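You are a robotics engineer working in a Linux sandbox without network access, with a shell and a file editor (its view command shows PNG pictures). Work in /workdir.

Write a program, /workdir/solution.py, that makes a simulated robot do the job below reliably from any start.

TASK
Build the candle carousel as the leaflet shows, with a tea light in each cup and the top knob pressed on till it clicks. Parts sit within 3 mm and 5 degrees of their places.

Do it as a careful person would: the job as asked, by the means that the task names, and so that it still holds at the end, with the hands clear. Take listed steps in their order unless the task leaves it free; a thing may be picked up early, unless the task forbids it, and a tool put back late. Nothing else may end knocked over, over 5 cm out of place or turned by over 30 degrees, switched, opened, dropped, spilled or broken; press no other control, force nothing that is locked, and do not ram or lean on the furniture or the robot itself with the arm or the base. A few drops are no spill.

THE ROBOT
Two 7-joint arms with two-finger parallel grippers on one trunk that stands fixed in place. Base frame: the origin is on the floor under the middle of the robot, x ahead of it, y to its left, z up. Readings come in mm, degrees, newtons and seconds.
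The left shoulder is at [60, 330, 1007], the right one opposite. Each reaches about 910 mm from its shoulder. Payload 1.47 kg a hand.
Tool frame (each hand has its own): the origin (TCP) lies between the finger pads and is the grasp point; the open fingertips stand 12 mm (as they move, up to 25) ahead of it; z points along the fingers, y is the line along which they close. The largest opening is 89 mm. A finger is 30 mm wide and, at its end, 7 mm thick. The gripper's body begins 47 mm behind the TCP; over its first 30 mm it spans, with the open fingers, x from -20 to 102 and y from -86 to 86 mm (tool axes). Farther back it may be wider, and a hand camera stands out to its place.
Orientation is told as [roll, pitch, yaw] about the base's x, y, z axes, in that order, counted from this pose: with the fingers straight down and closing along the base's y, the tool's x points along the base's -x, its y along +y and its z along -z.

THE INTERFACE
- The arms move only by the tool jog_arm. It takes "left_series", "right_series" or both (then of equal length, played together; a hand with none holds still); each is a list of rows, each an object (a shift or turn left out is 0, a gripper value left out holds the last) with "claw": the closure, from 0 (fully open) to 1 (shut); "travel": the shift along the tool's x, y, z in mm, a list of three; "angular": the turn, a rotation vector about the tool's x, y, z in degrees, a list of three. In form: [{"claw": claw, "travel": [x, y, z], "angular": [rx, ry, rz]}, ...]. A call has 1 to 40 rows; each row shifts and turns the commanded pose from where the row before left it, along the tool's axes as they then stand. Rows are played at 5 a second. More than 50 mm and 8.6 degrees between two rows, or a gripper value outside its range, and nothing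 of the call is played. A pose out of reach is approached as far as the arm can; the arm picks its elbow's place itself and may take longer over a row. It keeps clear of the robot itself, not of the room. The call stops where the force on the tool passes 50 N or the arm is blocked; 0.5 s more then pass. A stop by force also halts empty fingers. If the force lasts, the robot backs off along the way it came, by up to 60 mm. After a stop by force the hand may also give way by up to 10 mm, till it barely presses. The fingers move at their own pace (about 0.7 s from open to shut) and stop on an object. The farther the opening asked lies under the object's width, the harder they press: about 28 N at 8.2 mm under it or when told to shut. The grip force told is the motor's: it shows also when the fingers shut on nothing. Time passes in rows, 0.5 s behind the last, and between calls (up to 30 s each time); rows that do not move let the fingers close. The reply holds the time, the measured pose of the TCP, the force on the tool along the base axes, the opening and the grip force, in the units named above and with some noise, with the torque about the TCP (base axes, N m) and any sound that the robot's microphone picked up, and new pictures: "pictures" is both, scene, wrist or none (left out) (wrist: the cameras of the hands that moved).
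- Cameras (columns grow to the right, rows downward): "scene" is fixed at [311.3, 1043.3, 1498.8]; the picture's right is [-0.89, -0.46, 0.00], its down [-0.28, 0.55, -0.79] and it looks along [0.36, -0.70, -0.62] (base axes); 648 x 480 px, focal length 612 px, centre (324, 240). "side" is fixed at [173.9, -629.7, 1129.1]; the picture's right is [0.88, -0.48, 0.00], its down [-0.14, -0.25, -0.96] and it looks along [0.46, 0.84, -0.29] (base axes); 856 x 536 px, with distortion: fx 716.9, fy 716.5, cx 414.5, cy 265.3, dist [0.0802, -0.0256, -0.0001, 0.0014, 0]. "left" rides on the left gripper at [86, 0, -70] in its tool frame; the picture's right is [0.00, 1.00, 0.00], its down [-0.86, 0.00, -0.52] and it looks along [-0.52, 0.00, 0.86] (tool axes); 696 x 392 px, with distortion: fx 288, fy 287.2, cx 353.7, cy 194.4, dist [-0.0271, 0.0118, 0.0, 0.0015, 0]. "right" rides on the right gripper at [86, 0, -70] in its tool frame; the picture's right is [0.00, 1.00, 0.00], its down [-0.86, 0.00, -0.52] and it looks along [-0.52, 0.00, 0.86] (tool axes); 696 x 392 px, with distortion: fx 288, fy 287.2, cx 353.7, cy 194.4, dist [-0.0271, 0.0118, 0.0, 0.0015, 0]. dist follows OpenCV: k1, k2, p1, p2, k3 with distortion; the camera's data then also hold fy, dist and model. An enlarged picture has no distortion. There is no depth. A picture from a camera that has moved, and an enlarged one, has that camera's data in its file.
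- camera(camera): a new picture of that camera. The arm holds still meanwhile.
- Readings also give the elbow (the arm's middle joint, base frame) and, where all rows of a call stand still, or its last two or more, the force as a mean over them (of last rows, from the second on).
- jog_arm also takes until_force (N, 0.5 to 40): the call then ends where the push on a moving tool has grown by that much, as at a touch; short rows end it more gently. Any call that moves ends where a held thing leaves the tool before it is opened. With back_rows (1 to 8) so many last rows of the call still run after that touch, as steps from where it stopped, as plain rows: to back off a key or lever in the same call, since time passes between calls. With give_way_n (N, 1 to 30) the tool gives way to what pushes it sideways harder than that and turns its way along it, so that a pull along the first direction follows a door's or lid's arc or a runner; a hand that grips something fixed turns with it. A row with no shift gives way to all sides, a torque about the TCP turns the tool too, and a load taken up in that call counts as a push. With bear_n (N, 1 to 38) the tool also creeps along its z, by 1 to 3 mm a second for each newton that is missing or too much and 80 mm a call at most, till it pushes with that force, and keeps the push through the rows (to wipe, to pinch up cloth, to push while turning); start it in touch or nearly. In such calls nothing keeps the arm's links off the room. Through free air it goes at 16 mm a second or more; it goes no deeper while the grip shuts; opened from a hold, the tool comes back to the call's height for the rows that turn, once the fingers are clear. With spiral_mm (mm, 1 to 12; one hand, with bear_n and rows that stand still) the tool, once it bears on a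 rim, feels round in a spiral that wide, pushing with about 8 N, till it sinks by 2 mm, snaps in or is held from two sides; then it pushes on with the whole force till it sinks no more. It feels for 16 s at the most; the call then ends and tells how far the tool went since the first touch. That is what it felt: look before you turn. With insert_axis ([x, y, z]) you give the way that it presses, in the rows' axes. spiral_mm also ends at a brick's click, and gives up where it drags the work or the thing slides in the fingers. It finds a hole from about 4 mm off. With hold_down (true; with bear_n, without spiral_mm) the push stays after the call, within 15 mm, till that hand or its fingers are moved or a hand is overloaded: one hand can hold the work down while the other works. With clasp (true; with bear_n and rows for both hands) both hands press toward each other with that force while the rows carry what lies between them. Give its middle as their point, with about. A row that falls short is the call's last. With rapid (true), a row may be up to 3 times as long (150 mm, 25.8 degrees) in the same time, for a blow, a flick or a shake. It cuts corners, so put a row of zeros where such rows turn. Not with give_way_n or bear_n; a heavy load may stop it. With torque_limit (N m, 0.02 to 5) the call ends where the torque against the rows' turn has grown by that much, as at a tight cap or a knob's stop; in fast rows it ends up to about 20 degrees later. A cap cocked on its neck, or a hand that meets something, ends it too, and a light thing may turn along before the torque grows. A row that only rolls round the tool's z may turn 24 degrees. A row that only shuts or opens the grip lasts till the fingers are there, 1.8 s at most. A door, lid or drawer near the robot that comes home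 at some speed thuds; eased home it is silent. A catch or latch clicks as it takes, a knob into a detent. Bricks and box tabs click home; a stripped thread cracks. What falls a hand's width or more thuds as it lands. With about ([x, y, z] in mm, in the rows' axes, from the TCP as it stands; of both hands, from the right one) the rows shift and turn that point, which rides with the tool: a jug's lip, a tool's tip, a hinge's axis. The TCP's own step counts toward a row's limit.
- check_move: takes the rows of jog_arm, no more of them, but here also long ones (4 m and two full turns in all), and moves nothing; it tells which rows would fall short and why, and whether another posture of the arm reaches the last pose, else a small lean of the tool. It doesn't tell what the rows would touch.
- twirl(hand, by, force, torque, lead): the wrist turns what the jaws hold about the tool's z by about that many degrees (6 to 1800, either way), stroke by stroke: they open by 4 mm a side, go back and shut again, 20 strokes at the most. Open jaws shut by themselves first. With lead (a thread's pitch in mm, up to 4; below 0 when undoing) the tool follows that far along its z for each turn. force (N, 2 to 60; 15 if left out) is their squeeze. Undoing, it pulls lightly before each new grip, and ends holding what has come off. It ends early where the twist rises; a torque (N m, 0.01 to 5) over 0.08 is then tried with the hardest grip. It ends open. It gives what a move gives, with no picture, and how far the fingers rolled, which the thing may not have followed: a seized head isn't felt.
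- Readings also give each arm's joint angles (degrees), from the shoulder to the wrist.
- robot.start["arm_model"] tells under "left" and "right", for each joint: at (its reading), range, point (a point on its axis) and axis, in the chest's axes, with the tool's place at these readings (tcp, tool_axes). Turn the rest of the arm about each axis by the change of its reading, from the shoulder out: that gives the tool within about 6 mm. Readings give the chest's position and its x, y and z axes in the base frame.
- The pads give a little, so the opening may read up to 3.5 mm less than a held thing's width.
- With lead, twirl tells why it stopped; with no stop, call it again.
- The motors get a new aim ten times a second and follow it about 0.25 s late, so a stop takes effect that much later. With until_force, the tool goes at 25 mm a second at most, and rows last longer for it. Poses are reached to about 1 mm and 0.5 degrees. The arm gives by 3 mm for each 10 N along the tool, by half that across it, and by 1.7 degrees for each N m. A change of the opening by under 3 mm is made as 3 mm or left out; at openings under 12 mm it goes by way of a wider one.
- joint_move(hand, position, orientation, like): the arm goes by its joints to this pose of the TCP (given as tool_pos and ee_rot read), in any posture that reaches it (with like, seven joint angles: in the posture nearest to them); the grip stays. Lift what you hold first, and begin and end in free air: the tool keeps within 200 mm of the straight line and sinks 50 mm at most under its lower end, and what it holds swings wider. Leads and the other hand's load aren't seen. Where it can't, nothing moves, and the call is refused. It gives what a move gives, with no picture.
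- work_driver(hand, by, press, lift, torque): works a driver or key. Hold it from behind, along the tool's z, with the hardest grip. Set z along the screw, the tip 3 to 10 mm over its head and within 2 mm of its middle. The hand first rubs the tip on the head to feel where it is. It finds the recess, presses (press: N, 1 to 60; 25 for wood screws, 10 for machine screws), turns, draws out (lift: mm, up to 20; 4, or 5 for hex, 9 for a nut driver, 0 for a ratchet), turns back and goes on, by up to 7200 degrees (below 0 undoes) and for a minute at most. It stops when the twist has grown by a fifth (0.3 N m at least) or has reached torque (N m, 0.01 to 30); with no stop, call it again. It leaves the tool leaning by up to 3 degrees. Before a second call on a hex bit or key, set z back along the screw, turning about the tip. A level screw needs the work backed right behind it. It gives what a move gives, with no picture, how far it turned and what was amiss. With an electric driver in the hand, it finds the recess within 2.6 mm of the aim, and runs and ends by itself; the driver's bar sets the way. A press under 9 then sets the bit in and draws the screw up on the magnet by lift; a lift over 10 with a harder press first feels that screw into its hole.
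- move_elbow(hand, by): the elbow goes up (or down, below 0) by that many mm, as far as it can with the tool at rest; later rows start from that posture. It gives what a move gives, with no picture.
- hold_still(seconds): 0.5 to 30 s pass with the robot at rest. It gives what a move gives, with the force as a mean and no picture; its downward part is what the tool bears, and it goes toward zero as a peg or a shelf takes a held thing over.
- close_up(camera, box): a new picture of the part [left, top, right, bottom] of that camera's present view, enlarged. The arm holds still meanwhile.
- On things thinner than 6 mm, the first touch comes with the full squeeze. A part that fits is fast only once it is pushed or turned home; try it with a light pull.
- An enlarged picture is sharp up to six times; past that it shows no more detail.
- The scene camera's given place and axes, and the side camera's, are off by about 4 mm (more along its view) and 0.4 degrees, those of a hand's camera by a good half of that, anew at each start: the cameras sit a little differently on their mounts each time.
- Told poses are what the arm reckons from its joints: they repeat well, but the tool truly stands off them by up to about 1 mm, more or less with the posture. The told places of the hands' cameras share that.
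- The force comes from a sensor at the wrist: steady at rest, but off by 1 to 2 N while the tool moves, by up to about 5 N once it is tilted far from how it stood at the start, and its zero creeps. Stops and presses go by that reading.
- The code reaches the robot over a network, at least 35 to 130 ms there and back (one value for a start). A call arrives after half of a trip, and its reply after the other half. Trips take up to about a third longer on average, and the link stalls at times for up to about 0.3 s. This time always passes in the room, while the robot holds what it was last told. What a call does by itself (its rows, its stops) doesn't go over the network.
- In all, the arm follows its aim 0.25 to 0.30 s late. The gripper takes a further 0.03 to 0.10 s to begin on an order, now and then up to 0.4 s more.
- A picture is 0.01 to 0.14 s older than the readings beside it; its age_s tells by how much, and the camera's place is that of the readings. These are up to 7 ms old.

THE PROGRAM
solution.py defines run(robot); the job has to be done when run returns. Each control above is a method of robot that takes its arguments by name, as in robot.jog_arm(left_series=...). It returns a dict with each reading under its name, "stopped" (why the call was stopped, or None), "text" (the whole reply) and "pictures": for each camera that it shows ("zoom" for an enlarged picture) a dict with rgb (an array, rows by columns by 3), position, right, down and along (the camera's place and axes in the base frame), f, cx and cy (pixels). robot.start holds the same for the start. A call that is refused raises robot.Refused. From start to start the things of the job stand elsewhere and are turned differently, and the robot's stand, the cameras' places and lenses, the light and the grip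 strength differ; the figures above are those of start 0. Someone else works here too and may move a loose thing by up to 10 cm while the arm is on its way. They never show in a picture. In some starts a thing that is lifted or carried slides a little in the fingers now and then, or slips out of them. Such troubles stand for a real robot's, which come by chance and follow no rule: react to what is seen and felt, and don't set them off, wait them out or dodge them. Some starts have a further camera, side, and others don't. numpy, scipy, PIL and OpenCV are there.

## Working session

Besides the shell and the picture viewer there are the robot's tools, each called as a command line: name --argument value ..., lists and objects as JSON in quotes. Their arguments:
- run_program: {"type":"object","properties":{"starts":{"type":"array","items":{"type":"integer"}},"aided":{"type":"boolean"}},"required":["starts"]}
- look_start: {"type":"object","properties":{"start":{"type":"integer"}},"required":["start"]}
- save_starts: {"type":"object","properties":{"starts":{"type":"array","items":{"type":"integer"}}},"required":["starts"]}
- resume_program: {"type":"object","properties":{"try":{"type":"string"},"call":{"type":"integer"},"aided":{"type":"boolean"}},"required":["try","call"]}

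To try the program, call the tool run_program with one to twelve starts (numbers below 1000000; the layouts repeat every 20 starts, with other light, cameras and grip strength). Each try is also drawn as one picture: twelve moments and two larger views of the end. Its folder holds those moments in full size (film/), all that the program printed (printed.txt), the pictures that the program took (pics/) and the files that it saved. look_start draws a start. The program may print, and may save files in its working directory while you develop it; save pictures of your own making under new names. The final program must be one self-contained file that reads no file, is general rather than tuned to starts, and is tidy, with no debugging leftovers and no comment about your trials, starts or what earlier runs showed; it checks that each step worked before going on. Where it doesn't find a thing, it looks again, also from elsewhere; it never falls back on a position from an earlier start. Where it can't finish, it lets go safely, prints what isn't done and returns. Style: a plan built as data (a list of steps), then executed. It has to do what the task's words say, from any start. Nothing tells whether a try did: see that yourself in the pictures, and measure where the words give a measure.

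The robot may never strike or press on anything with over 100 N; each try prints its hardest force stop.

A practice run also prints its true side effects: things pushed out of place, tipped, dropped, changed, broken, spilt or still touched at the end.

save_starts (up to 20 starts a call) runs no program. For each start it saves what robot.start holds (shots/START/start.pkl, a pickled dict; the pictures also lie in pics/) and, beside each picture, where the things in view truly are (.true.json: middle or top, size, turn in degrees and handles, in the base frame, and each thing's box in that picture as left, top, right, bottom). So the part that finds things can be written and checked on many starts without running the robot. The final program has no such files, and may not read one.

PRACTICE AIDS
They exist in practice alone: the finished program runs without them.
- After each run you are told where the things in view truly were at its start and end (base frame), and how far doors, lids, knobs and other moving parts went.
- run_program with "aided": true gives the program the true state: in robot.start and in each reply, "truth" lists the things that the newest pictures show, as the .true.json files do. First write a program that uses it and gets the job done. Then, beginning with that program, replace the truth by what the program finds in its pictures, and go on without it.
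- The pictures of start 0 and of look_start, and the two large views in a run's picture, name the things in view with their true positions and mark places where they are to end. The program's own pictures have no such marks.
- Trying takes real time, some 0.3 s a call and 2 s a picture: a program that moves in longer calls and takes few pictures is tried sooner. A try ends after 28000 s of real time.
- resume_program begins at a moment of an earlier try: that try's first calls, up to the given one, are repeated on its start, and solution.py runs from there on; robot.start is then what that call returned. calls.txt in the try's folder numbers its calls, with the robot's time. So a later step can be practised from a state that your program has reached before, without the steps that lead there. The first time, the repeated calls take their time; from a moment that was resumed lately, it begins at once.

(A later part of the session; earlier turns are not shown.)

```bash
cd /workdir/dev && wc -l p*.py && cat p1_kit.py
```

```text
  325 p1_kit.py
  259 p2_hand.py
  128 p3_sight.py
  145 p4_eye.py
  282 p5_job.py
 1139 total
"""Builds the candle carousel with the left arm, guided by the camera on that hand.

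Lengths are in mm, angles in degrees. A frame is a 4 x 4 matrix. A stance of the hand is
[x, y, z, heading, tilt, roll]: the hand's camera side faces the heading, and the fingers lean
that way by the tilt. The hand's own frame has x toward the camera and z up along the fingers.
"""
import itertools
from collections import Counter
from contextlib import suppress
from dataclasses import dataclass
from functools import cached_property

import cv2
import numpy as np
from numpy.linalg import inv as inverse, norm
from scipy.sparse.csgraph import dijkstra
from scipy.spatial import ConvexHull
from scipy.spatial.transform import Rotation


class Setback(Exception):
    """A step did not work as meant; it may be tried again."""


# ---------------------------------------------------------------------------- geometry

def frame(x=0.0, y=0.0, z=0.0, yaw=0.0, pitch=0.0, roll=0.0):
    (cy, cp, cr), (sy, sp, sr) = (f(np.radians([yaw, pitch, roll])) for f in (np.cos, np.sin))
    return np.array([[cy * cp, cy * sp * sr - sy * cr, cy * sp * cr + sy * sr, x],
                     [sy * cp, sy * sp * sr + cy * cr, sy * sp * cr - cy * sr, y],
                     [-sp, cp * sr, cp * cr, z],
                     [0.0, 0.0, 0.0, 1.0]])


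def nudge(change):
    """The frame for a small shift along x, y, z and a small turn about them."""
    return frame(*change[:3], *change[:2:-1])


def apply(matrix, points):
    return np.asarray(points) @ matrix[:3, :3].T + matrix[:3, 3]


def wrap(angle, period=360.0):
    return (angle + period / 2) % period - period / 2


def yaw_of(matrix):
    return np.degrees(np.arctan2(matrix[1, 0], matrix[0, 0]))


def lean_of(matrix):
    return np.degrees(np.arccos(np.clip(matrix[2, 2], -1, 1)))


def upright(matrix, yaw=None):
    return frame(*matrix[:3, 3], yaw_of(matrix) if yaw is None else yaw)


def hand_frame(stance):
    return frame(*stance[:4], -stance[4], stance[5])


def shifted(stance, ahead=0.0, left=0.0, up=0.0, tilt=0.0):
    """The stance moved level along and across its heading, raised, and tilted further."""
    return np.r_[apply(frame(*stance[:4]), [ahead, left, up]), stance[3:] + [0, tilt, 0]]


def slab(x0, x1, y0, y1, z0, z1, radius=0.0):
    """An upright prism with rounded corners: middle, half sizes, corner radius."""
    low, high = np.array([x0, y0, z0], float), np.array([x1, y1, z1], float)
    return np.r_[(low + high) / 2, abs(high - low) / 2, radius]


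def corners_of(prism):
    return prism[:3] + prism[3:6] * list(itertools.product((-1, 1), repeat=3))


def distance(prisms, points):
    """Signed distance of each point from each prism."""
    radius = prisms[:, 6]
    x, y, z = (abs(points[:, None, i] - prisms[:, i]) - prisms[:, 3 + i] for i in range(3))
    x, y = x + radius, y + radius
    side = np.hypot(np.maximum(x, 0), np.maximum(y, 0)) + np.minimum(np.maximum(x, y), 0) - radius
    return np.hypot(np.maximum(side, 0), np.maximum(z, 0)) + np.minimum(np.maximum(side, z), 0)


class Solid:
    """A convex piece: its faces, and points along its edges with the two faces beside each."""

    def __init__(self, corners, rounding=0.0):
        self.corners = corners = np.array(corners, float)
        self.prism = slab(*np.c_[corners.min(0), corners.max(0)].ravel(), rounding)
        hull = ConvexHull(corners)
        self.planes = np.unique(hull.equations.round(4), axis=0)
        face, corner = np.nonzero(hull.neighbors > np.arange(hull.nsimplex)[:, None])
        sides = hull.equations[np.c_[face, hull.neighbors[face, corner]]]
        start, end = (corners[hull.simplices[face, (corner + k) % 3]] for k in (1, 2))
        evenness = (sides[:, 0, :3] * sides[:, 1, :3]).sum(1)
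        count = np.ceil(norm(end - start, axis=1)).astype(int) * (evenness < 0.9999)
        edge = np.repeat(np.arange(len(count)), count)
        self.steps = (end - start)[edge] / count[edge, None]
        self.points = start[edge] + self.steps * np.concatenate([np.arange(n) + 0.5 for n in count])[:, None]
        self.sides, self.sharp = sides[edge], evenness[edge] < 0.8

    def edges(self, eye):
        """Points of its outline and its sharp edges as the eye sees them, and steps along them."""
        facing = (self.sides @ np.r_[eye, 1] > 0).sum(1)
        seen = (facing == 1) | (facing == 2) & self.sharp
        points, steps = self.points[seen], self.steps[seen]
        along = np.cross(self.sides[seen, :, :3].sum(1), points - eye)
        along *= (steps * along).sum(1, keepdims=True) / (along ** 2).sum(1, keepdims=True)
        return points, np.where(self.sharp[seen, None], steps, along)

    def hides(self, points, eye, margin):
        """Which points it hides from the eye, once it is grown by the margin."""
        near = points @ self.planes[:, :3].T + self.planes[:, 3] - margin
        far = self.planes @ np.r_[eye, 1] - margin
        with np.errstate(divide="ignore", invalid="ignore"):
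            share = near / (near - far)
        enters = np.where(near > 0, np.where(far > 0, np.inf, share), 0).max(1)
        return enters < np.where((far > 0) & (near <= 0), share, 1).min(1)

    def filling(self):
        """Points spread over its edges and through it."""
        spacing = 3.5 + self.prism[3:5].min() / 15
        grid = np.meshgrid(*(np.linspace(-h, h, 2 + int(2 * h / spacing)) for h in self.prism[3:6]))
        grid = np.stack(grid, -1).reshape(-1, 3) + self.prism[:3]
        inside = (grid @ self.planes[:, :3].T + self.planes[:, 3]).max(1) < 0.1
        points = np.vstack([self.points[self.sharp], self.points, grid[inside]])
        return points[np.unique(np.round(points / spacing), axis=0, return_index=True)[1]]


def lathe(*profile, x=0.0, y=0.0):
    """A round solid from pairs of radius and height."""
    turn = np.linspace(0, 2 * np.pi, 40, endpoint=False)
    return Solid([(x + r * np.cos(a), y + r * np.sin(a), z) for r, z in profile for a in turn],
                 rounding=max(r for r, _ in profile))


def block(*bounds, yaw=0.0):
    return Solid(apply(frame(yaw=yaw), corners_of(slab(*bounds))))


def hole(radius, z, x=0.0, y=0.0):
    """The mouth of a hole in a level face."""
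    return lathe((radius, z), (radius - 0.6, z - 0.6), x=x, y=y)


# ---------------------------------------------------------------------------- the kit

@dataclass(frozen=True, eq=False)
class Kind:
    """A kind of part. Its origin lies on its axis, in the face that it is seated on."""
    name: str
    count: int
    colour: tuple           # ranges of hue and of saturation of its first solid
    body: tuple             # convex solids
    peg: tuple = ()         # and those that a holder or its seat hides
    marks: tuple = ()       # mouths of holes
    period: float = 0.0     # turn after which it looks the same; 0 for a round part
    stand: float = 0.0      # height of the holder that it comes on
    width: float = 0.0      # where the pads take it
    pad_low: float = 0.0    # height of the pads' lowest point
    pad_x: float = 0.0      # where its axis crosses the tip of a tilted pad
    gape: float = 18.0      # how much wider the fingers stand as they come for it
    let_go: float = 8.0     # and as they leave it
    tilts: tuple = (0, 4, 8, 12, 16, 20, 24, 28)    # the hand's tilts that suit it, best first
    hover: float = 45.0     # the hand's height over its grip as it looks at it
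    depth: float = 0.0      # how far it sinks into or over its seat
    rim: float = -np.inf    # height of what stands round its seat; the pads stay above that
    peek: tuple = (0, 0, 25)    # from where the hand looks at the seat: ahead, aside, up
    play: tuple = (0.3, 0.0)    # how far it may tilt and turn where it stands
    slack: tuple = (2.5, 4.5)   # how far it may seem shifted and tilted when it is seated

    @cached_property
    def prisms(self):
        return np.array([solid.prism for solid in self.body + self.peg])

    @cached_property
    def points(self):
        return np.vstack([solid.filling() for solid in self.body + self.peg])

    @property
    def top(self):
        return (self.prisms[:, 2] + self.prisms[:, 5]).max()

    @property
    def tip(self):
        """The middle of the end that enters its seat first."""
        return np.array([0, 0, -self.depth if self.peg else 0])

    def facing(self, pose, heading):
        """Of the poses in which it looks the same, the one nearest to this heading."""
        turn = heading - yaw_of(pose)
        return pose @ frame(yaw=turn - wrap(turn, self.period) if self.period else turn)


TEAL, WOOD, PALE = (165, 215, 0.25, 1), (18, 40, 0.33, 0.9), (18, 62, 0.1, 0.75)
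RED, GREEN, GOLD, WHITE = (-25, 12, 0.3, 1), (80, 155, 0.3, 1), (28, 64, 0.2, 1), (-180, 180, 0, 0.22)
TREE_HOLES = [(0, -74), (0, 74)]
RECESSES = list(itertools.product((-45, 45), repeat=2))
SLOTS = range(0, 360, 60)
VANE = [(x, side * y, z) for x, y in ((18, 6.2), (71, 21.9), (80.1, 15), (82.9, 0))
        for side in (-1, 1) for z in (-1, 1)]
BALL = [(8.5 * np.cos(a), 14 + 8.5 * np.sin(a)) for a in np.radians(np.linspace(-45, 85, 12))]

BASE = Kind("base", 1, WOOD, (lathe((95.1, -18), (95.1, 0)),), period=180, play=(0.3, 0.5),
            marks=(hole(6.5, 0), *(hole(3.5, 0, *place) for place in TREE_HOLES),
                   *(hole(22.5, 0, *place) for place in RECESSES)))
POST = Kind("post", 1, PALE,
            (lathe((9, 10), (7.2, 146)), lathe((15, 0), (15, 5.5), (9, 10)),
             lathe((7.2, 146), (11, 152), (11, 155)), lathe((2, 155), (2, 177.5), (1, 179))),
            peg=(lathe((6, -12), (6, 0)),), stand=14, width=15, pad_low=103, pad_x=0.5, gape=28,
            let_go=24, tilts=(26, 30), hover=90, depth=12, peek=(0, 0, 22))
TREE = Kind("tree", 2, GREEN,
            (lathe((10.8, 26), (6, 40)), lathe((13, 8), (13, 16), (9.6, 26)),
             lathe((7.4, 40), (1.2, 56)), lathe((6, 0), (6, 8))),
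            peg=(lathe((3, -11), (3, 0)),), stand=12, width=26, pad_low=3.5, pad_x=-6, gape=16,
            tilts=(28, 32, 24, 36), hover=65, depth=11, peek=(0, 0, 22))
CUP = Kind("cup", 4, GOLD, (lathe((21.4, 0), (21.55, 13)),), marks=(hole(19.7, 13),),
           width=42.5, pad_low=6.5, pad_x=-7, depth=5, rim=5)
LIGHT = Kind("tea light", 4, WHITE, (lathe((19, 0), (19, 15.5)),),
             width=37.6, pad_low=9.5, pad_x=-7, depth=11.5, rim=11.5, peek=(-12, 0, 34))
HUB = Kind("hub", 1, WOOD, (lathe((41, 0), (41, 14)),), period=60, stand=12,
           marks=(hole(2.3, 14), *(block(24.8, 35.2, -2.2, 2.2, 13.4, 14, yaw=yaw) for yaw in SLOTS)),
           width=81, pad_low=-2, gape=8, tilts=(16, 12, 20, 8, 24, 4, 0), depth=24, peek=(-50, 0, 45),
           play=(1, 3))
BLADE = Kind("blade", 6, RED, (Solid(apply(frame(z=8, roll=35), VANE)), block(-7.2, 22, -4, 4, 0, 14)),
             peg=(block(-5, 5, -2, 2, -12, 0),), period=360, stand=14, width=8, pad_low=2.5,
             pad_x=-1, gape=16, let_go=5, depth=12, peek=(0, 22, 42), play=(1.5, 2), slack=(2.5, 7))
KNOB = Kind("knob", 1, PALE, (lathe(*BALL), lathe((7, 0), (7, 9))),
            width=17, pad_low=10.5, let_go=5, depth=10, rim=15, peek=(-25, 0, 35), slack=(6.5, 15))

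LEAFLET = (POST, TREE, CUP, LIGHT, HUB, BLADE, KNOB)
SEATS = {POST: (BASE, [frame()]),
         TREE: (BASE, [frame(*place) for place in TREE_HOLES]),
         CUP: (BASE, [frame(*place, -CUP.depth) for place in RECESSES]),
         LIGHT: (CUP, [frame(z=1.5)]),
         HUB: (POST, [frame(z=155, yaw=30)]),
         BLADE: (HUB, [frame(z=14, yaw=yaw) @ frame(x=30) for yaw in SLOTS]),
         KNOB: (HUB, [frame(z=14)])}


@dataclass(eq=False)
class Thing:
    """A part in the room. Its place is given in the frame of its host: a part or the arm."""
    kind: Kind
    place: np.ndarray
    host: object = None
    seat: "Seat" = None

    @property
    def pose(self):
        return self.place if self.host is None else self.host.pose @ self.place

    @property
    def position(self):
        return self.pose[:3, 3]

    @property
    def middle(self):
        return apply(self.pose, self.kind.prisms[0, :3])

    def put(self, pose):
        self.place = pose if self.host is None else inverse(self.host.pose) @ pose

    def hand_to(self, host):
        pose, self.host, self.seat = self.pose, host, None
        self.put(pose)


@dataclass(frozen=True)
class Seat:
    """One of the places on a host where a part of this kind belongs."""
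    kind: Kind
    host: Thing
    number: int

    @property
    def pose(self):
        return self.host.pose @ SEATS[self.kind][1][self.number]

    def holds(self, thing, leeway):
        off, (shift, angle) = inverse(self.pose) @ thing.pose, self.kind.slack
        turn = abs(yaw_of(off)) if self.kind is BLADE else 0
        return norm(off[:3, 3]) < shift + leeway and max(lean_of(off), turn) < angle

    def take(self, thing):
        spin = yaw_of(inverse(self.pose) @ thing.pose) if self.kind is HUB else 0
        thing.host, thing.seat = self.host, self
        thing.put(self.pose @ frame(yaw=spin))


class Scene(list):
    """The things whose places are known."""

    def of(self, kind):
        return [thing for thing in self if thing.kind is kind]

    def seated(self, kind):
        return [thing for thing in self.of(kind) if thing.seat or kind is BASE]

    def loose(self, kind):
        return [thing for thing in self.of(kind) if thing.host is None]

    def guests(self, host):
        return [thing for thing in self if thing.host is host]

    def free_seats(self, kind):
        host_kind, places = SEATS[kind]
        seats = [Seat(kind, host, n) for host in self.seated(host_kind) for n in range(len(places))]
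        return [seat for seat in seats if all(thing.seat != seat for thing in self)]

    def settle(self, thing, leeway=0.0):
        """Takes a part for seated if it stands at a free seat, else for loose."""
        thing.hand_to(None)
        for seat in self.free_seats(thing.kind):
            if seat.holds(thing, leeway):
                seat.take(thing)

    def forget(self, thing):
        for guest in self.guests(thing):
            self.forget(guest)
        self.remove(thing)
```

```bash
cd /workdir/dev && cat p2_hand.py
```

```text
# ---------------------------------------------------------------------------- the hand

FULL_OPENING = 88.8
TOOL_TO_HAND = np.diag([1.0, -1.0, -1.0, 1.0])
READING_ZERO = np.diag([-1.0, 1.0, -1.0])
HOUSING = (slab(-27, 27, -50, 50, 47, 70, 13), slab(-31, 31, -50, 50, 70, 95, 17),
           slab(-34, 34, -49, 49, 95, 118, 24), slab(-37.5, 37.5, -48, 48, 118, 150, 32),
           slab(-37.5, 37.5, -37.5, 37.5, 150, 185, 37.5), slab(-10, 10, -52, 52, 150, 180),
           slab(-120, 46, -46, 46, 185, 290, 46), slab(-57, -32, -17, 17, 82, 120),
           slab(30, 60, -7, 7, 104, 130), slab(58, 82, -7, 7, 88, 114),
           slab(74, 109, -14, 14, 66, 102))


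def fingertip(width):
    """How far the fingertips stand ahead of the TCP at this opening."""
    return np.sqrt(55.0 ** 2 - (width / 2 - 8.9) ** 2) - 30.04


def fingers(width):
    tip, half = -fingertip(width), width / 2
    one = np.array([slab(-16, 16, half, half + 7, tip, tip + 40),
                    slab(-8, 8, half + 7, half + 13, tip + 8, tip + 40),
                    slab(-15, 15, half, half + 30, tip + 40, tip + 66),
                    slab(-7, 7, half, min(half + 51, 86), 38, 80)])
    return np.vstack([one, one * [1, -1, 1, 1, 1, 1, 1]])


def pad_height(kind, grip):
    """How high the pads' lowest point lies on a part with this frame in the hand."""
    corners = itertools.product((-12, 12), (-kind.width / 2, kind.width / 2), [4 - fingertip(kind.width)])
    return apply(inverse(grip), list(corners))[:, 2].min() - 4


def grip_for(kind, tilt):
    """The upright part's frame in the frame of a hand that holds it at this tilt."""
    cross = kind.pad_x if kind.period else kind.pad_x * np.clip(tilt / 12, -1, 1)
    grip = frame(cross, 0, 4 - fingertip(kind.width), pitch=tilt)
    return grip @ frame(z=pad_height(kind, grip) - kind.pad_low)


class Reach:
    """Which stances the left arm takes with its elbow up and its wrist well bent."""
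    UPPER_ARM, FOREARM, FOREARM_SLANT = 297.7, 351.2, 12.75
    WRIST_BACK, WRIST_OFFSET, ROLL_RANGE, LEAST_BEND = 247.0, 76.0, 160.0, 8.0

    def __init__(self, start):
        point = start["arm_model"]["left"]["point"][1]
        self.shoulder = np.array(start["chest position"]) + point @ np.array(start["chest axes"])

    def bearing(self, position):
        return np.degrees(np.arctan2(*(position[:2] - self.shoulder[:2])[::-1]))

    def stance_of(self, matrix):
        bearing = self.bearing(matrix[:3, 3])
        return np.r_[matrix[:3, 3], bearing + wrap(yaw_of(matrix) - bearing),
                     np.degrees([np.arcsin(matrix[2, 0]), np.arctan2(*matrix[2, 1:3])])]

    def spare(self, stance):
        """How far the stance lies within the arm's stretch, wrist bend and roll."""
        back = hand_frame(stance)[:3, 2]
        wrist = stance[:3] + self.WRIST_BACK * back - self.shoulder
        across = wrist - (wrist @ back) * back
        wrist = wrist - self.WRIST_OFFSET * across / norm(across)
        span = norm(wrist)
        cosine = (self.FOREARM ** 2 + span ** 2 - self.UPPER_ARM ** 2) / (2 * self.FOREARM * span)
        slope = np.degrees(np.arccos(np.clip(cosine, -1, 1)) - np.arcsin(wrist[2] / span))
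        roll = stance[3] - self.bearing(stance)
        bend = 90 - slope - self.FOREARM_SLANT - stance[4] * np.cos(np.radians(roll))
        return min(self.UPPER_ARM + self.FOREARM - span, 3 * (bend - self.LEAST_BEND),
                   3 * (self.ROLL_RANGE - abs(roll)))


class Space:
    """The room that the hand, at one opening and with its load, has among the things."""
    NARROW, ROOMY, HORIZON = 4.0, 14.0, 40.0

    def __init__(self, reach, things, width, load=None):
        self.reach = reach
        self.points = np.vstack([np.empty((0, 3))] + [apply(t.pose, t.kind.points) for t in things])
        self.bodies = [(np.vstack([fingers(width), HOUSING]), np.eye(4))]
        if load is not None:
            self.bodies.append((load.kind.prisms, load.place))

    def clearance(self, stance, horizon=ROOMY):
        least = horizon
        for prisms, place in self.bodies:
            points = apply(inverse(hand_frame(stance) @ place), self.points)
            low = (prisms[:, :3] - prisms[:, 3:6]).min(0) - horizon
            high = (prisms[:, :3] + prisms[:, 3:6]).max(0) + horizon
            points = points[((points > low) & (points < high)).all(1)]
            least = distance(prisms, points).min(initial=least)
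        return least

    def ease(self, stances):
        """The least room along these stances, to the things and to the limits of the arm."""
        least = min(self.ROOMY, *(2.0 + self.reach.spare(stance) for stance in stances))
        return least if least < 2 else min(least, *(self.clearance(stance) for stance in stances))

    @staticmethod
    def sweep(a, b):
        """The farthest that a point of the hand travels between two stances."""
        step = abs(b - a)
        return norm(step[..., :3], axis=-1) + step[..., 3:] @ [2.0, 3.5, 3.5]

    def narrowest(self, a, b, floor):
        """The least clearance on the straight way between two stances; 0 if under the floor."""
        length, done, least = max(self.sweep(a, b), 1.0), 0.0, self.ROOMY
        if any(self.reach.spare(a + (b - a) * share) < -1 for share in (0.2, 0.4, 0.6, 0.8)):
            return 0.0
        while done < length:
            room = self.clearance(a + (b - a) * done / length, self.HORIZON)
            least = min(least, room)
            if least < floor:
                return 0.0
            done += max(room - least, 6.0)
        return least

    def route(self, start, goal):
        """Legs (stance, clearance) of a short, roomy way, by places round its two ends."""
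        offsets = np.array(list(itertools.product((0, -60, -130), (0, -80, 80),
                                                  (0, 35, 70, 130, 200), (0,), (0, 16), (0,))))[1:]
        chance = np.random.default_rng(0)
        for _ in range(4):
            nodes = [start, goal]
            for end, offset in itertools.product((start, goal), offsets):
                node = end + np.r_[apply(frame(yaw=self.reach.bearing(end)), offset[:3]), offset[3:]]
                if node[4] <= 36 and self.ease([node]) >= self.NARROW + 3:
                    nodes.append(node)
            legs = self.search(np.array(nodes))
            if legs:
                return legs
            offsets = chance.uniform((-140, -140, 0, -30, -6, 0), (40, 140, 200, 30, 20, 0), (200, 6))
        raise Setback("no free way for the hand")

    def search(self, nodes):
        """The cheapest way from node 0 to node 1. Legs are checked only as they come into play."""
        rooms = np.array([self.clearance(node) for node in nodes])
        room = np.minimum(rooms[:, None], rooms)
        floor = np.clip(room - 1, 0.1, self.NARROW)
        length = self.sweep(nodes[:, None], nodes[None])
        checked = set()
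        while len(checked) < 600:
            cost = np.where(room > 0, 80 + length * (1 + (self.ROOMY - room) ** 2 / 30), np.inf)
            total, onward = dijkstra(cost, indices=1, return_predecessors=True)
            if np.isinf(total[0]):
                break
            way = [0]
            while way[-1] != 1:
                way.append(onward[way[-1]])
            legs = list(zip(way, way[1:]))
            unchecked = [leg for leg in legs if leg not in checked]
            if not unchecked:
                return [(nodes[j], room[i, j]) for i, j in legs]
            for i, j in unchecked:
                ends = nodes[sorted((i, j), key=lambda node: rooms[node])]
                room[i, j] = room[j, i] = self.narrowest(*ends, floor[i, j])
                checked.add((i, j))
        return None


class Arm:
    """The left arm. Rows are relative, so it keeps track of the stance that it has commanded."""
    MOST_ROWS = 40

    def __init__(self, robot):
        self.robot = robot
        self.reach, self.clicked = Reach(robot.start), False
        self.read(robot.start)
        self.aim, self.readings = self.pose, 1

    def read(self, reply):
        turn = Rotation.from_euler("xyz", reply["left_ee_rot"], degrees=True).as_matrix()
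        tool = frame(*reply["left_tool_pos"])
        tool[:3, :3] = turn @ READING_ZERO
        self.pose = tool @ TOOL_TO_HAND
        self.width = reply["left_width"]
        self.clicked |= "snap" in str(reply.get("heard"))
        self.settled = False

    def settle(self):
        if not self.settled:
            self.read(self.robot.hold_still(seconds=0.5))
            self.settled = True

    @property
    def stance(self):
        return self.reach.stance_of(self.aim)

    @property
    def height(self):
        return self.pose[2, 3]

    def unfold(self, stance):
        """Goes to the stance by the joints, into a posture with the wrist's roll in mid range."""
        turn = Rotation.from_matrix((hand_frame(stance) @ TOOL_TO_HAND)[:3, :3] @ READING_ZERO)
        self.read(self.robot.joint_move(hand="left", position=stance[:3].tolist(),
                                        orientation=turn.as_euler("xyz", degrees=True).tolist(),
                                        like=[0, 0, 0, 120, 0, 40, 0]))
        self.aim, self.readings = self.pose, 1

    def jog(self, rows, **options):
        """Plays the rows and tells why they ended early, if they did."""
        reply = self.robot.jog_arm(left_series=rows, **options)
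        self.read(reply)
        return reply["stopped"] or next((key for key in reply if "out of reach" in key), None)

    def play(self, stances, width=None, **options):
        """Commands one row for each stance."""
        rows, aim = [], self.aim
        for stance in stances:
            step = TOOL_TO_HAND @ inverse(aim) @ hand_frame(stance) @ TOOL_TO_HAND
            turn = Rotation.from_matrix(step[:3, :3]).as_rotvec(degrees=True)
            rows.append({"travel": step[:3, 3].tolist(), "angular": turn.tolist()})
            aim = hand_frame(stance)
        if width is not None:
            rows[0]["claw"] = self.closure(width)
        stop = self.jog(rows, **options)
        self.aim = aim
        return stop

    def move(self, goal, stride=26.0, width=None):
        """A straight, eased move through free air."""
        start = self.stance
        step = goal - start
        count = int(max(norm(step[:3]) / stride, norm(step[3:]) / min(5.4, stride / 3))) + 1
        share = np.arange(1, count + 1) / count
        stances = start + step * (share ** 2 * (3 - 2 * share))[:, None]
        for first in range(0, count, self.MOST_ROWS):
            stop = self.play(stances[first:first + self.MOST_ROWS], width)
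            if stop:
                self.aim, self.readings = self.pose, 1
                raise Setback(stop)
        self.readings += 1
        gain = max(0.2, 1 / self.readings)
        error = inverse(self.aim) @ self.pose
        turn = Rotation.from_matrix(error[:3, :3]).as_rotvec(degrees=True)
        self.aim = self.aim @ nudge(gain * np.r_[error[:3, 3], turn])

    def lower(self, height, force, stride):
        """Goes straight down to this height, or till it meets the force; tells if it met it."""
        start = self.stance
        count = min(int(abs(start[2] - height) / stride) + 1, self.MOST_ROWS)
        stances = np.linspace(start, np.r_[start[:2], height, start[3:]], count + 1)[1:]
        stop = self.play(stances, until_force=force)
        if stop:
            self.aim[2, 3], self.readings = self.height, 0
            if "as much as was asked" not in stop:
                self.aim = self.pose
                raise Setback(stop)
        return bool(stop)

    @staticmethod
    def closure(width):
        return float(np.clip(1 - width / 89.5, 0, 1))

    def grip(self, width):
        self.jog([{"claw": self.closure(width)}])
```

```bash
cd /workdir/dev && cat p3_sight.py p4_eye.py
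```

```text
# ---------------------------------------------------------------------------- seeing

def plate(half_width, tip, end, inner, outer, rounding):
    """A flat piece of a finger, with rounded corners at its tip."""
    arc = np.radians(np.linspace(0, 90, 5))
    rim = [(half_width - rounding * (1 - np.cos(a)), tip + rounding * (1 - np.sin(a))) for a in arc]
    return Solid([(side * x, y, z) for x, z in rim + [(half_width, end)]
                  for side in (-1, 1) for y in (inner, outer)])


OPEN_FINGERS = [piece for side in (-1, 1) for piece in
                (plate(16.1, -11.5, 28.3, side * 46.5, side * 51.5, 3.8),
                 plate(14.7, -10.4, 27.1, side * 44.6, side * 46.5, 2.8))]


class View:
    """A picture without distortion, and the frame of the camera that took it."""
    FAINTEST, WEIGHT, GUESSES = 1.0, 40.0, 900

    def __init__(self, picture, camera):
        self.rgb, self.camera = picture["rgb"].astype(np.float32) / 255, camera
        self.into_camera = inverse(camera)
        self.f, self.centre = picture["f"], np.array([picture["cx"], picture["cy"]]) - 0.5
        self.size = np.array(self.rgb.shape[1::-1])

    def project(self, points):
        points = apply(self.into_camera, points)
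        return self.centre + self.f * points[..., :2] / np.maximum(points[..., 2:], 1.0)

    def cast(self, pixels, height):
        """Where the rays through these pixels meet a level plane."""
        rays = np.c_[(pixels - self.centre) / self.f, np.ones(len(pixels))] @ self.camera[:3, :3].T
        return self.camera[:3, 3] + rays * (height - self.camera[2, 3]) / np.minimum(rays[:, 2:], -0.2)

    def mask(self, colour):
        hue, saturation, value = cv2.split(cv2.cvtColor(cv2.blur(self.rgb, (3, 3)), cv2.COLOR_RGB2HSV))
        return (((hue - colour[0]) % 360 <= colour[1] - colour[0]) & (value > 0.2)
                & (colour[2] <= saturation) & (saturation <= colour[3])).astype(np.uint8)

    @cached_property
    def edges(self):
        """At each pixel a vector: the edge's share of the strongest nearby, at twice its angle."""
        lab = cv2.GaussianBlur(cv2.cvtColor(self.rgb, cv2.COLOR_RGB2Lab), (0, 0), 1.0)
        slope = (cv2.Scharr(lab, -1, 1, 0) + 1j * cv2.Scharr(lab, -1, 0, 1)) / 32
        strongest = cv2.dilate((abs(slope) ** 2).sum(2), np.ones((7, 7)))
        edges = (slope ** 2).sum(2) / (cv2.GaussianBlur(strongest, (0, 0), 1.5) + self.FAINTEST ** 2)
        return np.dstack([edges.real, edges.imag]).astype(np.float32)

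    def blurred(self, blur):
        return cv2.GaussianBlur(self.edges, (0, 0), blur) * float(np.hypot(1, blur / 1.2))

    @staticmethod
    def support(edges, pixels, normals):
        """How well the edges bear out each row of pixels with these normals, up to 1."""
        found = cv2.remap(edges, pixels.astype(np.float32), None, cv2.INTER_LINEAR)
        return (found * normals).sum(-1).mean(-1)

    def outline(self, solids, pose, others=(), most=600):
        """Evenly spread points of the edges in sight, their normals, and the share in sight."""
        eye = self.camera[:3, 3]
        pieces = [solid.edges(apply(inverse(pose), eye)) for solid in solids]
        points, steps = (np.vstack(part) for part in zip(*pieces))
        points, steps = apply(pose, points), steps @ pose[:3, :3].T
        along = (self.project(points + steps) - self.project(points)) @ [1, 1j]
        length = np.cumsum(abs(along))
        chosen = np.unique(np.searchsorted(length, np.linspace(0, length[-1], most, endpoint=False)))

        def unhidden(chosen, solids, place, margin):
            back = inverse(place)
            for solid in solids:
                chosen = chosen[~solid.hides(apply(back, points[chosen]), apply(back, eye), margin)]
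            return chosen

        chosen = whole = unhidden(chosen, solids, pose, -0.25)
        pixels = self.project(points[chosen])
        chosen = chosen[((pixels > 4) & (pixels < self.size - 5)).all(1)]
        for other, place in others:
            around = self.project(apply(place, np.vstack([solid.corners for solid in other])))
            if (around.max(0) > pixels.min(0) - 9).all() and (around.min(0) < pixels.max(0) + 9).all():
                chosen = unhidden(chosen, other, place, 1.2)
        normals = -np.exp(2j * np.angle(along[chosen]))
        return points[chosen], np.c_[normals.real, normals.imag], len(chosen) / max(len(whole), 1)

    def fit(self, solids, pose, spread, axes, others=()):
        """The pose near the given one that the edges bear out best, and their support for it.

        The spread tells how far the pose may be off, along and about the axes. The support is
        None if too little of the solids is in sight."""
        def moved(change):
            return axes @ nudge(change * spread) @ inverse(axes) @ pose

        chance, best = np.random.default_rng(0), np.zeros(6)
        for rounds, stride in ((7, 1.3), (5, 0.15), (0, 0)):
            points, normals, share = self.outline(solids, moved(best), others)
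            if share < 0.2:
                return pose, None
            local, pixels = apply(inverse(moved(best)), points), self.project(points)
            slopes = np.array([self.project(apply(moved(best + step), local)) - pixels
                               for step in np.eye(6) / 100]) * 100
            effect = np.sqrt((slopes ** 2).sum(2).mean(1))
            guesses, stride = best[None], np.full(6, stride)
            for _ in range(rounds):
                guesses = chance.normal(chance.choice(guesses, self.GUESSES), stride)
                support = self.support(self.blurred(0.15 * (stride * effect).max()),
                                       pixels + np.tensordot(guesses - best, slopes, 1), normals)
                guesses = guesses[np.argsort((guesses ** 2).sum(1) / 2 - self.WEIGHT * support)[:30]]
                stride = np.clip(guesses.std(0), 0.4 * stride, 0.7 * stride)
            best = guesses[:10].mean(0)
        return moved(best), self.support(self.edges, pixels[None], normals)[0]

    def likely_poses(self, kind, poses, tile, others):
        """For each pose, the shift within a tile that colour and edges speak for most."""
        edges, mask = self.blurred(1.5), self.mask(kind.colour).astype(np.float32)
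        main = kind.body[0].points
        spots = (main[::len(main) // 16] + main.mean(0)) / 2
        shifts = np.array(list(itertools.product(*[np.arange(-tile / 2, tile / 2, 2)] * 2, [0])))
        for pose in poses:
            pixels = self.project(apply(pose, spots) + shifts[:, None]).astype(np.float32)
            colour = cv2.remap(mask, pixels, None, cv2.INTER_NEAREST).mean(1)
            fitting = colour > 0.5
            if fitting.any():
                points, normals, share = self.outline(kind.body + kind.marks, pose, others, most=200)
                if share > 0.3:
                    pixels = self.project(points + shifts[fitting, None])
                    score = self.support(edges, pixels, normals) * colour[fitting]
                    yield score.max(), frame(*shifts[fitting][score.argmax()]) @ pose


def largest_patch(mask):
    """The convex hull of the largest patch in the mask, in pixels."""
    mask = cv2.morphologyEx(mask, cv2.MORPH_OPEN, np.ones((3, 3)))
    patches = cv2.findContours(mask, cv2.RETR_EXTERNAL, cv2.CHAIN_APPROX_SIMPLE)[0]
    if not patches:
        raise Setback("the kit is not in sight")
    return cv2.convexHull(max(patches, key=cv2.contourArea))[:, 0]


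class Eye:
    """The camera on the left hand. It finds the parts and measures where they are."""
    SEEN, FOUND, MOST_ZOOM, TILE, LEEWAY = 0.36, 0.42, 5, 40, 3.0

    def __init__(self, robot, arm, scene):
        self.robot, self.arm, self.scene = robot, arm, scene
        self.lens = lens = robot.start["pictures"]["left"]
        camera = frame(*lens["position"])
        camera[:3, :3] = Rotation.from_matrix(np.c_[lens["right"], lens["down"], lens["along"]]).as_matrix()
        self.mount = inverse(arm.pose) @ camera

    def view(self, points=None):
        """A new picture: enlarged round these points, or the whole."""
        self.arm.settle()
        whole = View(self.lens, self.arm.pose @ self.mount)
        pixels = np.clip([[0, 0], whole.size] if points is None else whole.project(points), 0, whole.size)
        half = whole.size / 2 * max(*np.ptp(pixels, axis=0) / whole.size, 1 / self.MOST_ZOOM)
        middle = np.clip((pixels.min(0) + pixels.max(0)) / 2, half, whole.size - half)
        box = np.r_[middle - half, middle + half].astype(int).tolist()
        return View(self.robot.close_up(camera="left", box=box)["pictures"]["zoom"], whole.camera)

    def calibrate(self):
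        """Corrects the camera's place on the hand by where it sees the open fingers."""
        view = self.view(apply(self.arm.pose, corners_of(slab(-20, 20, -58, 58, -16, 30))))
        hand = self.arm.pose
        seen, support = view.fit(OPEN_FINGERS, hand, np.array([2.5, 2.5, 2.5, 0, 0, 0]), hand)
        if (support or 0) < 0.2:
            raise Setback("the fingers are not seen clearly")
        self.mount = inverse(seen) @ hand @ self.mount

    def cover(self, but=None):
        """What may hide a part from the camera."""
        pads = [Solid(corners_of(prism)) for prism in fingers(self.arm.width)]
        return [(pads, self.arm.pose)] + [(t.kind.body, t.pose) for t in self.scene if t is not but]

    def measure(self, thing, tilt=None):
        """Corrects a thing's pose by a close-up. Gives the edges' support, None if it is hidden."""
        kind, held = thing.kind, thing.host is self.arm
        solids = kind.body + kind.marks + (kind.peg if held else ())
        around = np.vstack([corners_of(prism + [0, 0, 0, 8, 8, 0, 0]) for prism in kind.prisms])
        view = self.view(apply(thing.pose, around))
        if held:
            axes = thing.pose @ frame(z=kind.pad_low + 6)
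            spread = np.array([1, 0.6, 1, 1.5, 2, 0.7 if kind.period else 0])
            wide = spread * 4
        else:
            axes, tilt = thing.pose, tilt or kind.play[0]
            spread = np.array([1.5, 1.5, 1, tilt, tilt, kind.play[1]])
            wide = spread * [4, 4, 2, 2, 2, 3]
        others = self.cover(but=thing)
        pose, support = view.fit(solids, thing.pose, spread, axes, others)
        if support is not None:
            other_pose, other_support = view.fit(solids, thing.pose, wide, axes, others)
            if (other_support or 0) > support + 0.05:
                pose, support = other_pose, other_support
            if support >= self.SEEN:
                thing.put(pose)
        return support

    def sees(self, thing, tilt=None):
        return (self.measure(thing, tilt) or 0) >= self.SEEN

    def survey(self):
        """Checks on the known parts that are in sight, and searches for those not known."""
        whole = self.view()
        mat = largest_patch(whole.mask(TEAL))
        if not self.scene:
            self.find_base(whole, mat)
        else:
            self.check()
        for kind in LEAFLET:
            if len(self.scene.of(kind)) < kind.count:
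                self.search(kind, whole, mat)

    def check(self):
        """Forgets the parts that are gone. A part on which another is seen to sit is still there."""
        self.measure(self.scene.of(BASE)[0])
        parts = [thing for kind in LEAFLET for thing in self.scene.of(kind)]
        supports = {part: self.measure(part, tilt=2 if part.seat else None) for part in parts}
        borne_out = set()
        for part in reversed(parts):
            if part not in borne_out and supports[part] is not None and supports[part] < self.SEEN:
                self.scene.forget(part)
            elif part not in borne_out and supports[part] is not None and part.seat:
                self.scene.settle(part, self.LEEWAY)
            if part in borne_out or (supports[part] or 0) >= self.SEEN:
                borne_out.add(part.host)

    def find_base(self, whole, mat):
        """The base is the largest wooden disc on the mat; its size tells how far off it is."""
        on_mat = cv2.fillConvexPoly(np.zeros(whole.size[::-1], np.uint8), mat, 1)
        level = whole.camera[2, 3] - 100
        rim = whole.cast(largest_patch(whole.mask(WOOD) * on_mat), level)
        middle, radius = cv2.minEnclosingCircle(rim[:, :2].astype(np.float32))
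        eye = whole.camera[:3, 3]
        middle = eye + (np.r_[middle, level] - eye) * BASE.prisms[0, 6] / radius
        view = self.view(middle + corners_of(BASE.prisms[0]) * 1.15)
        spread, poses = np.array([4, 4, 8, 0.3, 0.3, 10]), [frame(*middle, yaw) for yaw in range(-60, 91, 30)]
        pose, support = max((view.fit(BASE.body + BASE.marks, pose, spread, pose) for pose in poses),
                            key=lambda fit: fit[1] or 0)
        base = Thing(BASE, upright(pose))
        if (self.measure(base) or 0) < self.FOUND:
            raise Setback("the base is not found")
        self.scene.append(base)

    def tiles(self, whole, mat):
        """Middles of tiles that cover the mat and what lies round it, on the mat or on the base."""
        base = self.scene.of(BASE)[0]
        top, bottom = base.position[2], apply(base.pose, BASE.points)[:, 2].min()
        corners = whole.cast(mat, bottom)
        grid = [np.arange(low - 60, high + 60, self.TILE) for low, high in zip(corners.min(0), corners.max(0))]
        places = np.array(list(itertools.product(*grid[:2])))
        return np.c_[places, np.where(norm(places - base.position[:2], axis=1) < BASE.prisms[0, 6], top, bottom)]

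    def search(self, kind, whole, mat):
        """Takes a close look at the likeliest places of the missing parts of a kind."""
        missing, cover = kind.count - len(self.scene.of(kind)), self.cover()
        yaws = np.arange(0, kind.period or 1, 10)
        poses = [frame(x, y, z + kind.stand, yaw) for x, y, z in self.tiles(whole, mat) for yaw in yaws]
        guesses = [*whole.likely_poses(kind, poses, self.TILE, cover),
                   *whole.likely_poses(kind, [seat.pose for seat in self.scene.free_seats(kind)], 4, cover)]
        guesses.sort(key=lambda guess: -guess[0])
        candidates = []
        for score, pose in guesses:
            thing = Thing(kind, pose)
            if len(candidates) > missing + 3 or (len(candidates) >= missing and score < 0.7 * guesses[0][0]):
                break
            if all(norm(thing.middle - other.middle) > 20 for other in candidates + self.scene.of(kind)):
                candidates.append(thing)
        supports = {thing: self.measure(thing) or 0 for thing in candidates}
        for thing in sorted(candidates, key=supports.get, reverse=True)[:missing]:
            if supports[thing] >= self.FOUND:
                self.scene.append(thing)
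                self.scene.settle(thing, self.LEEWAY)
```

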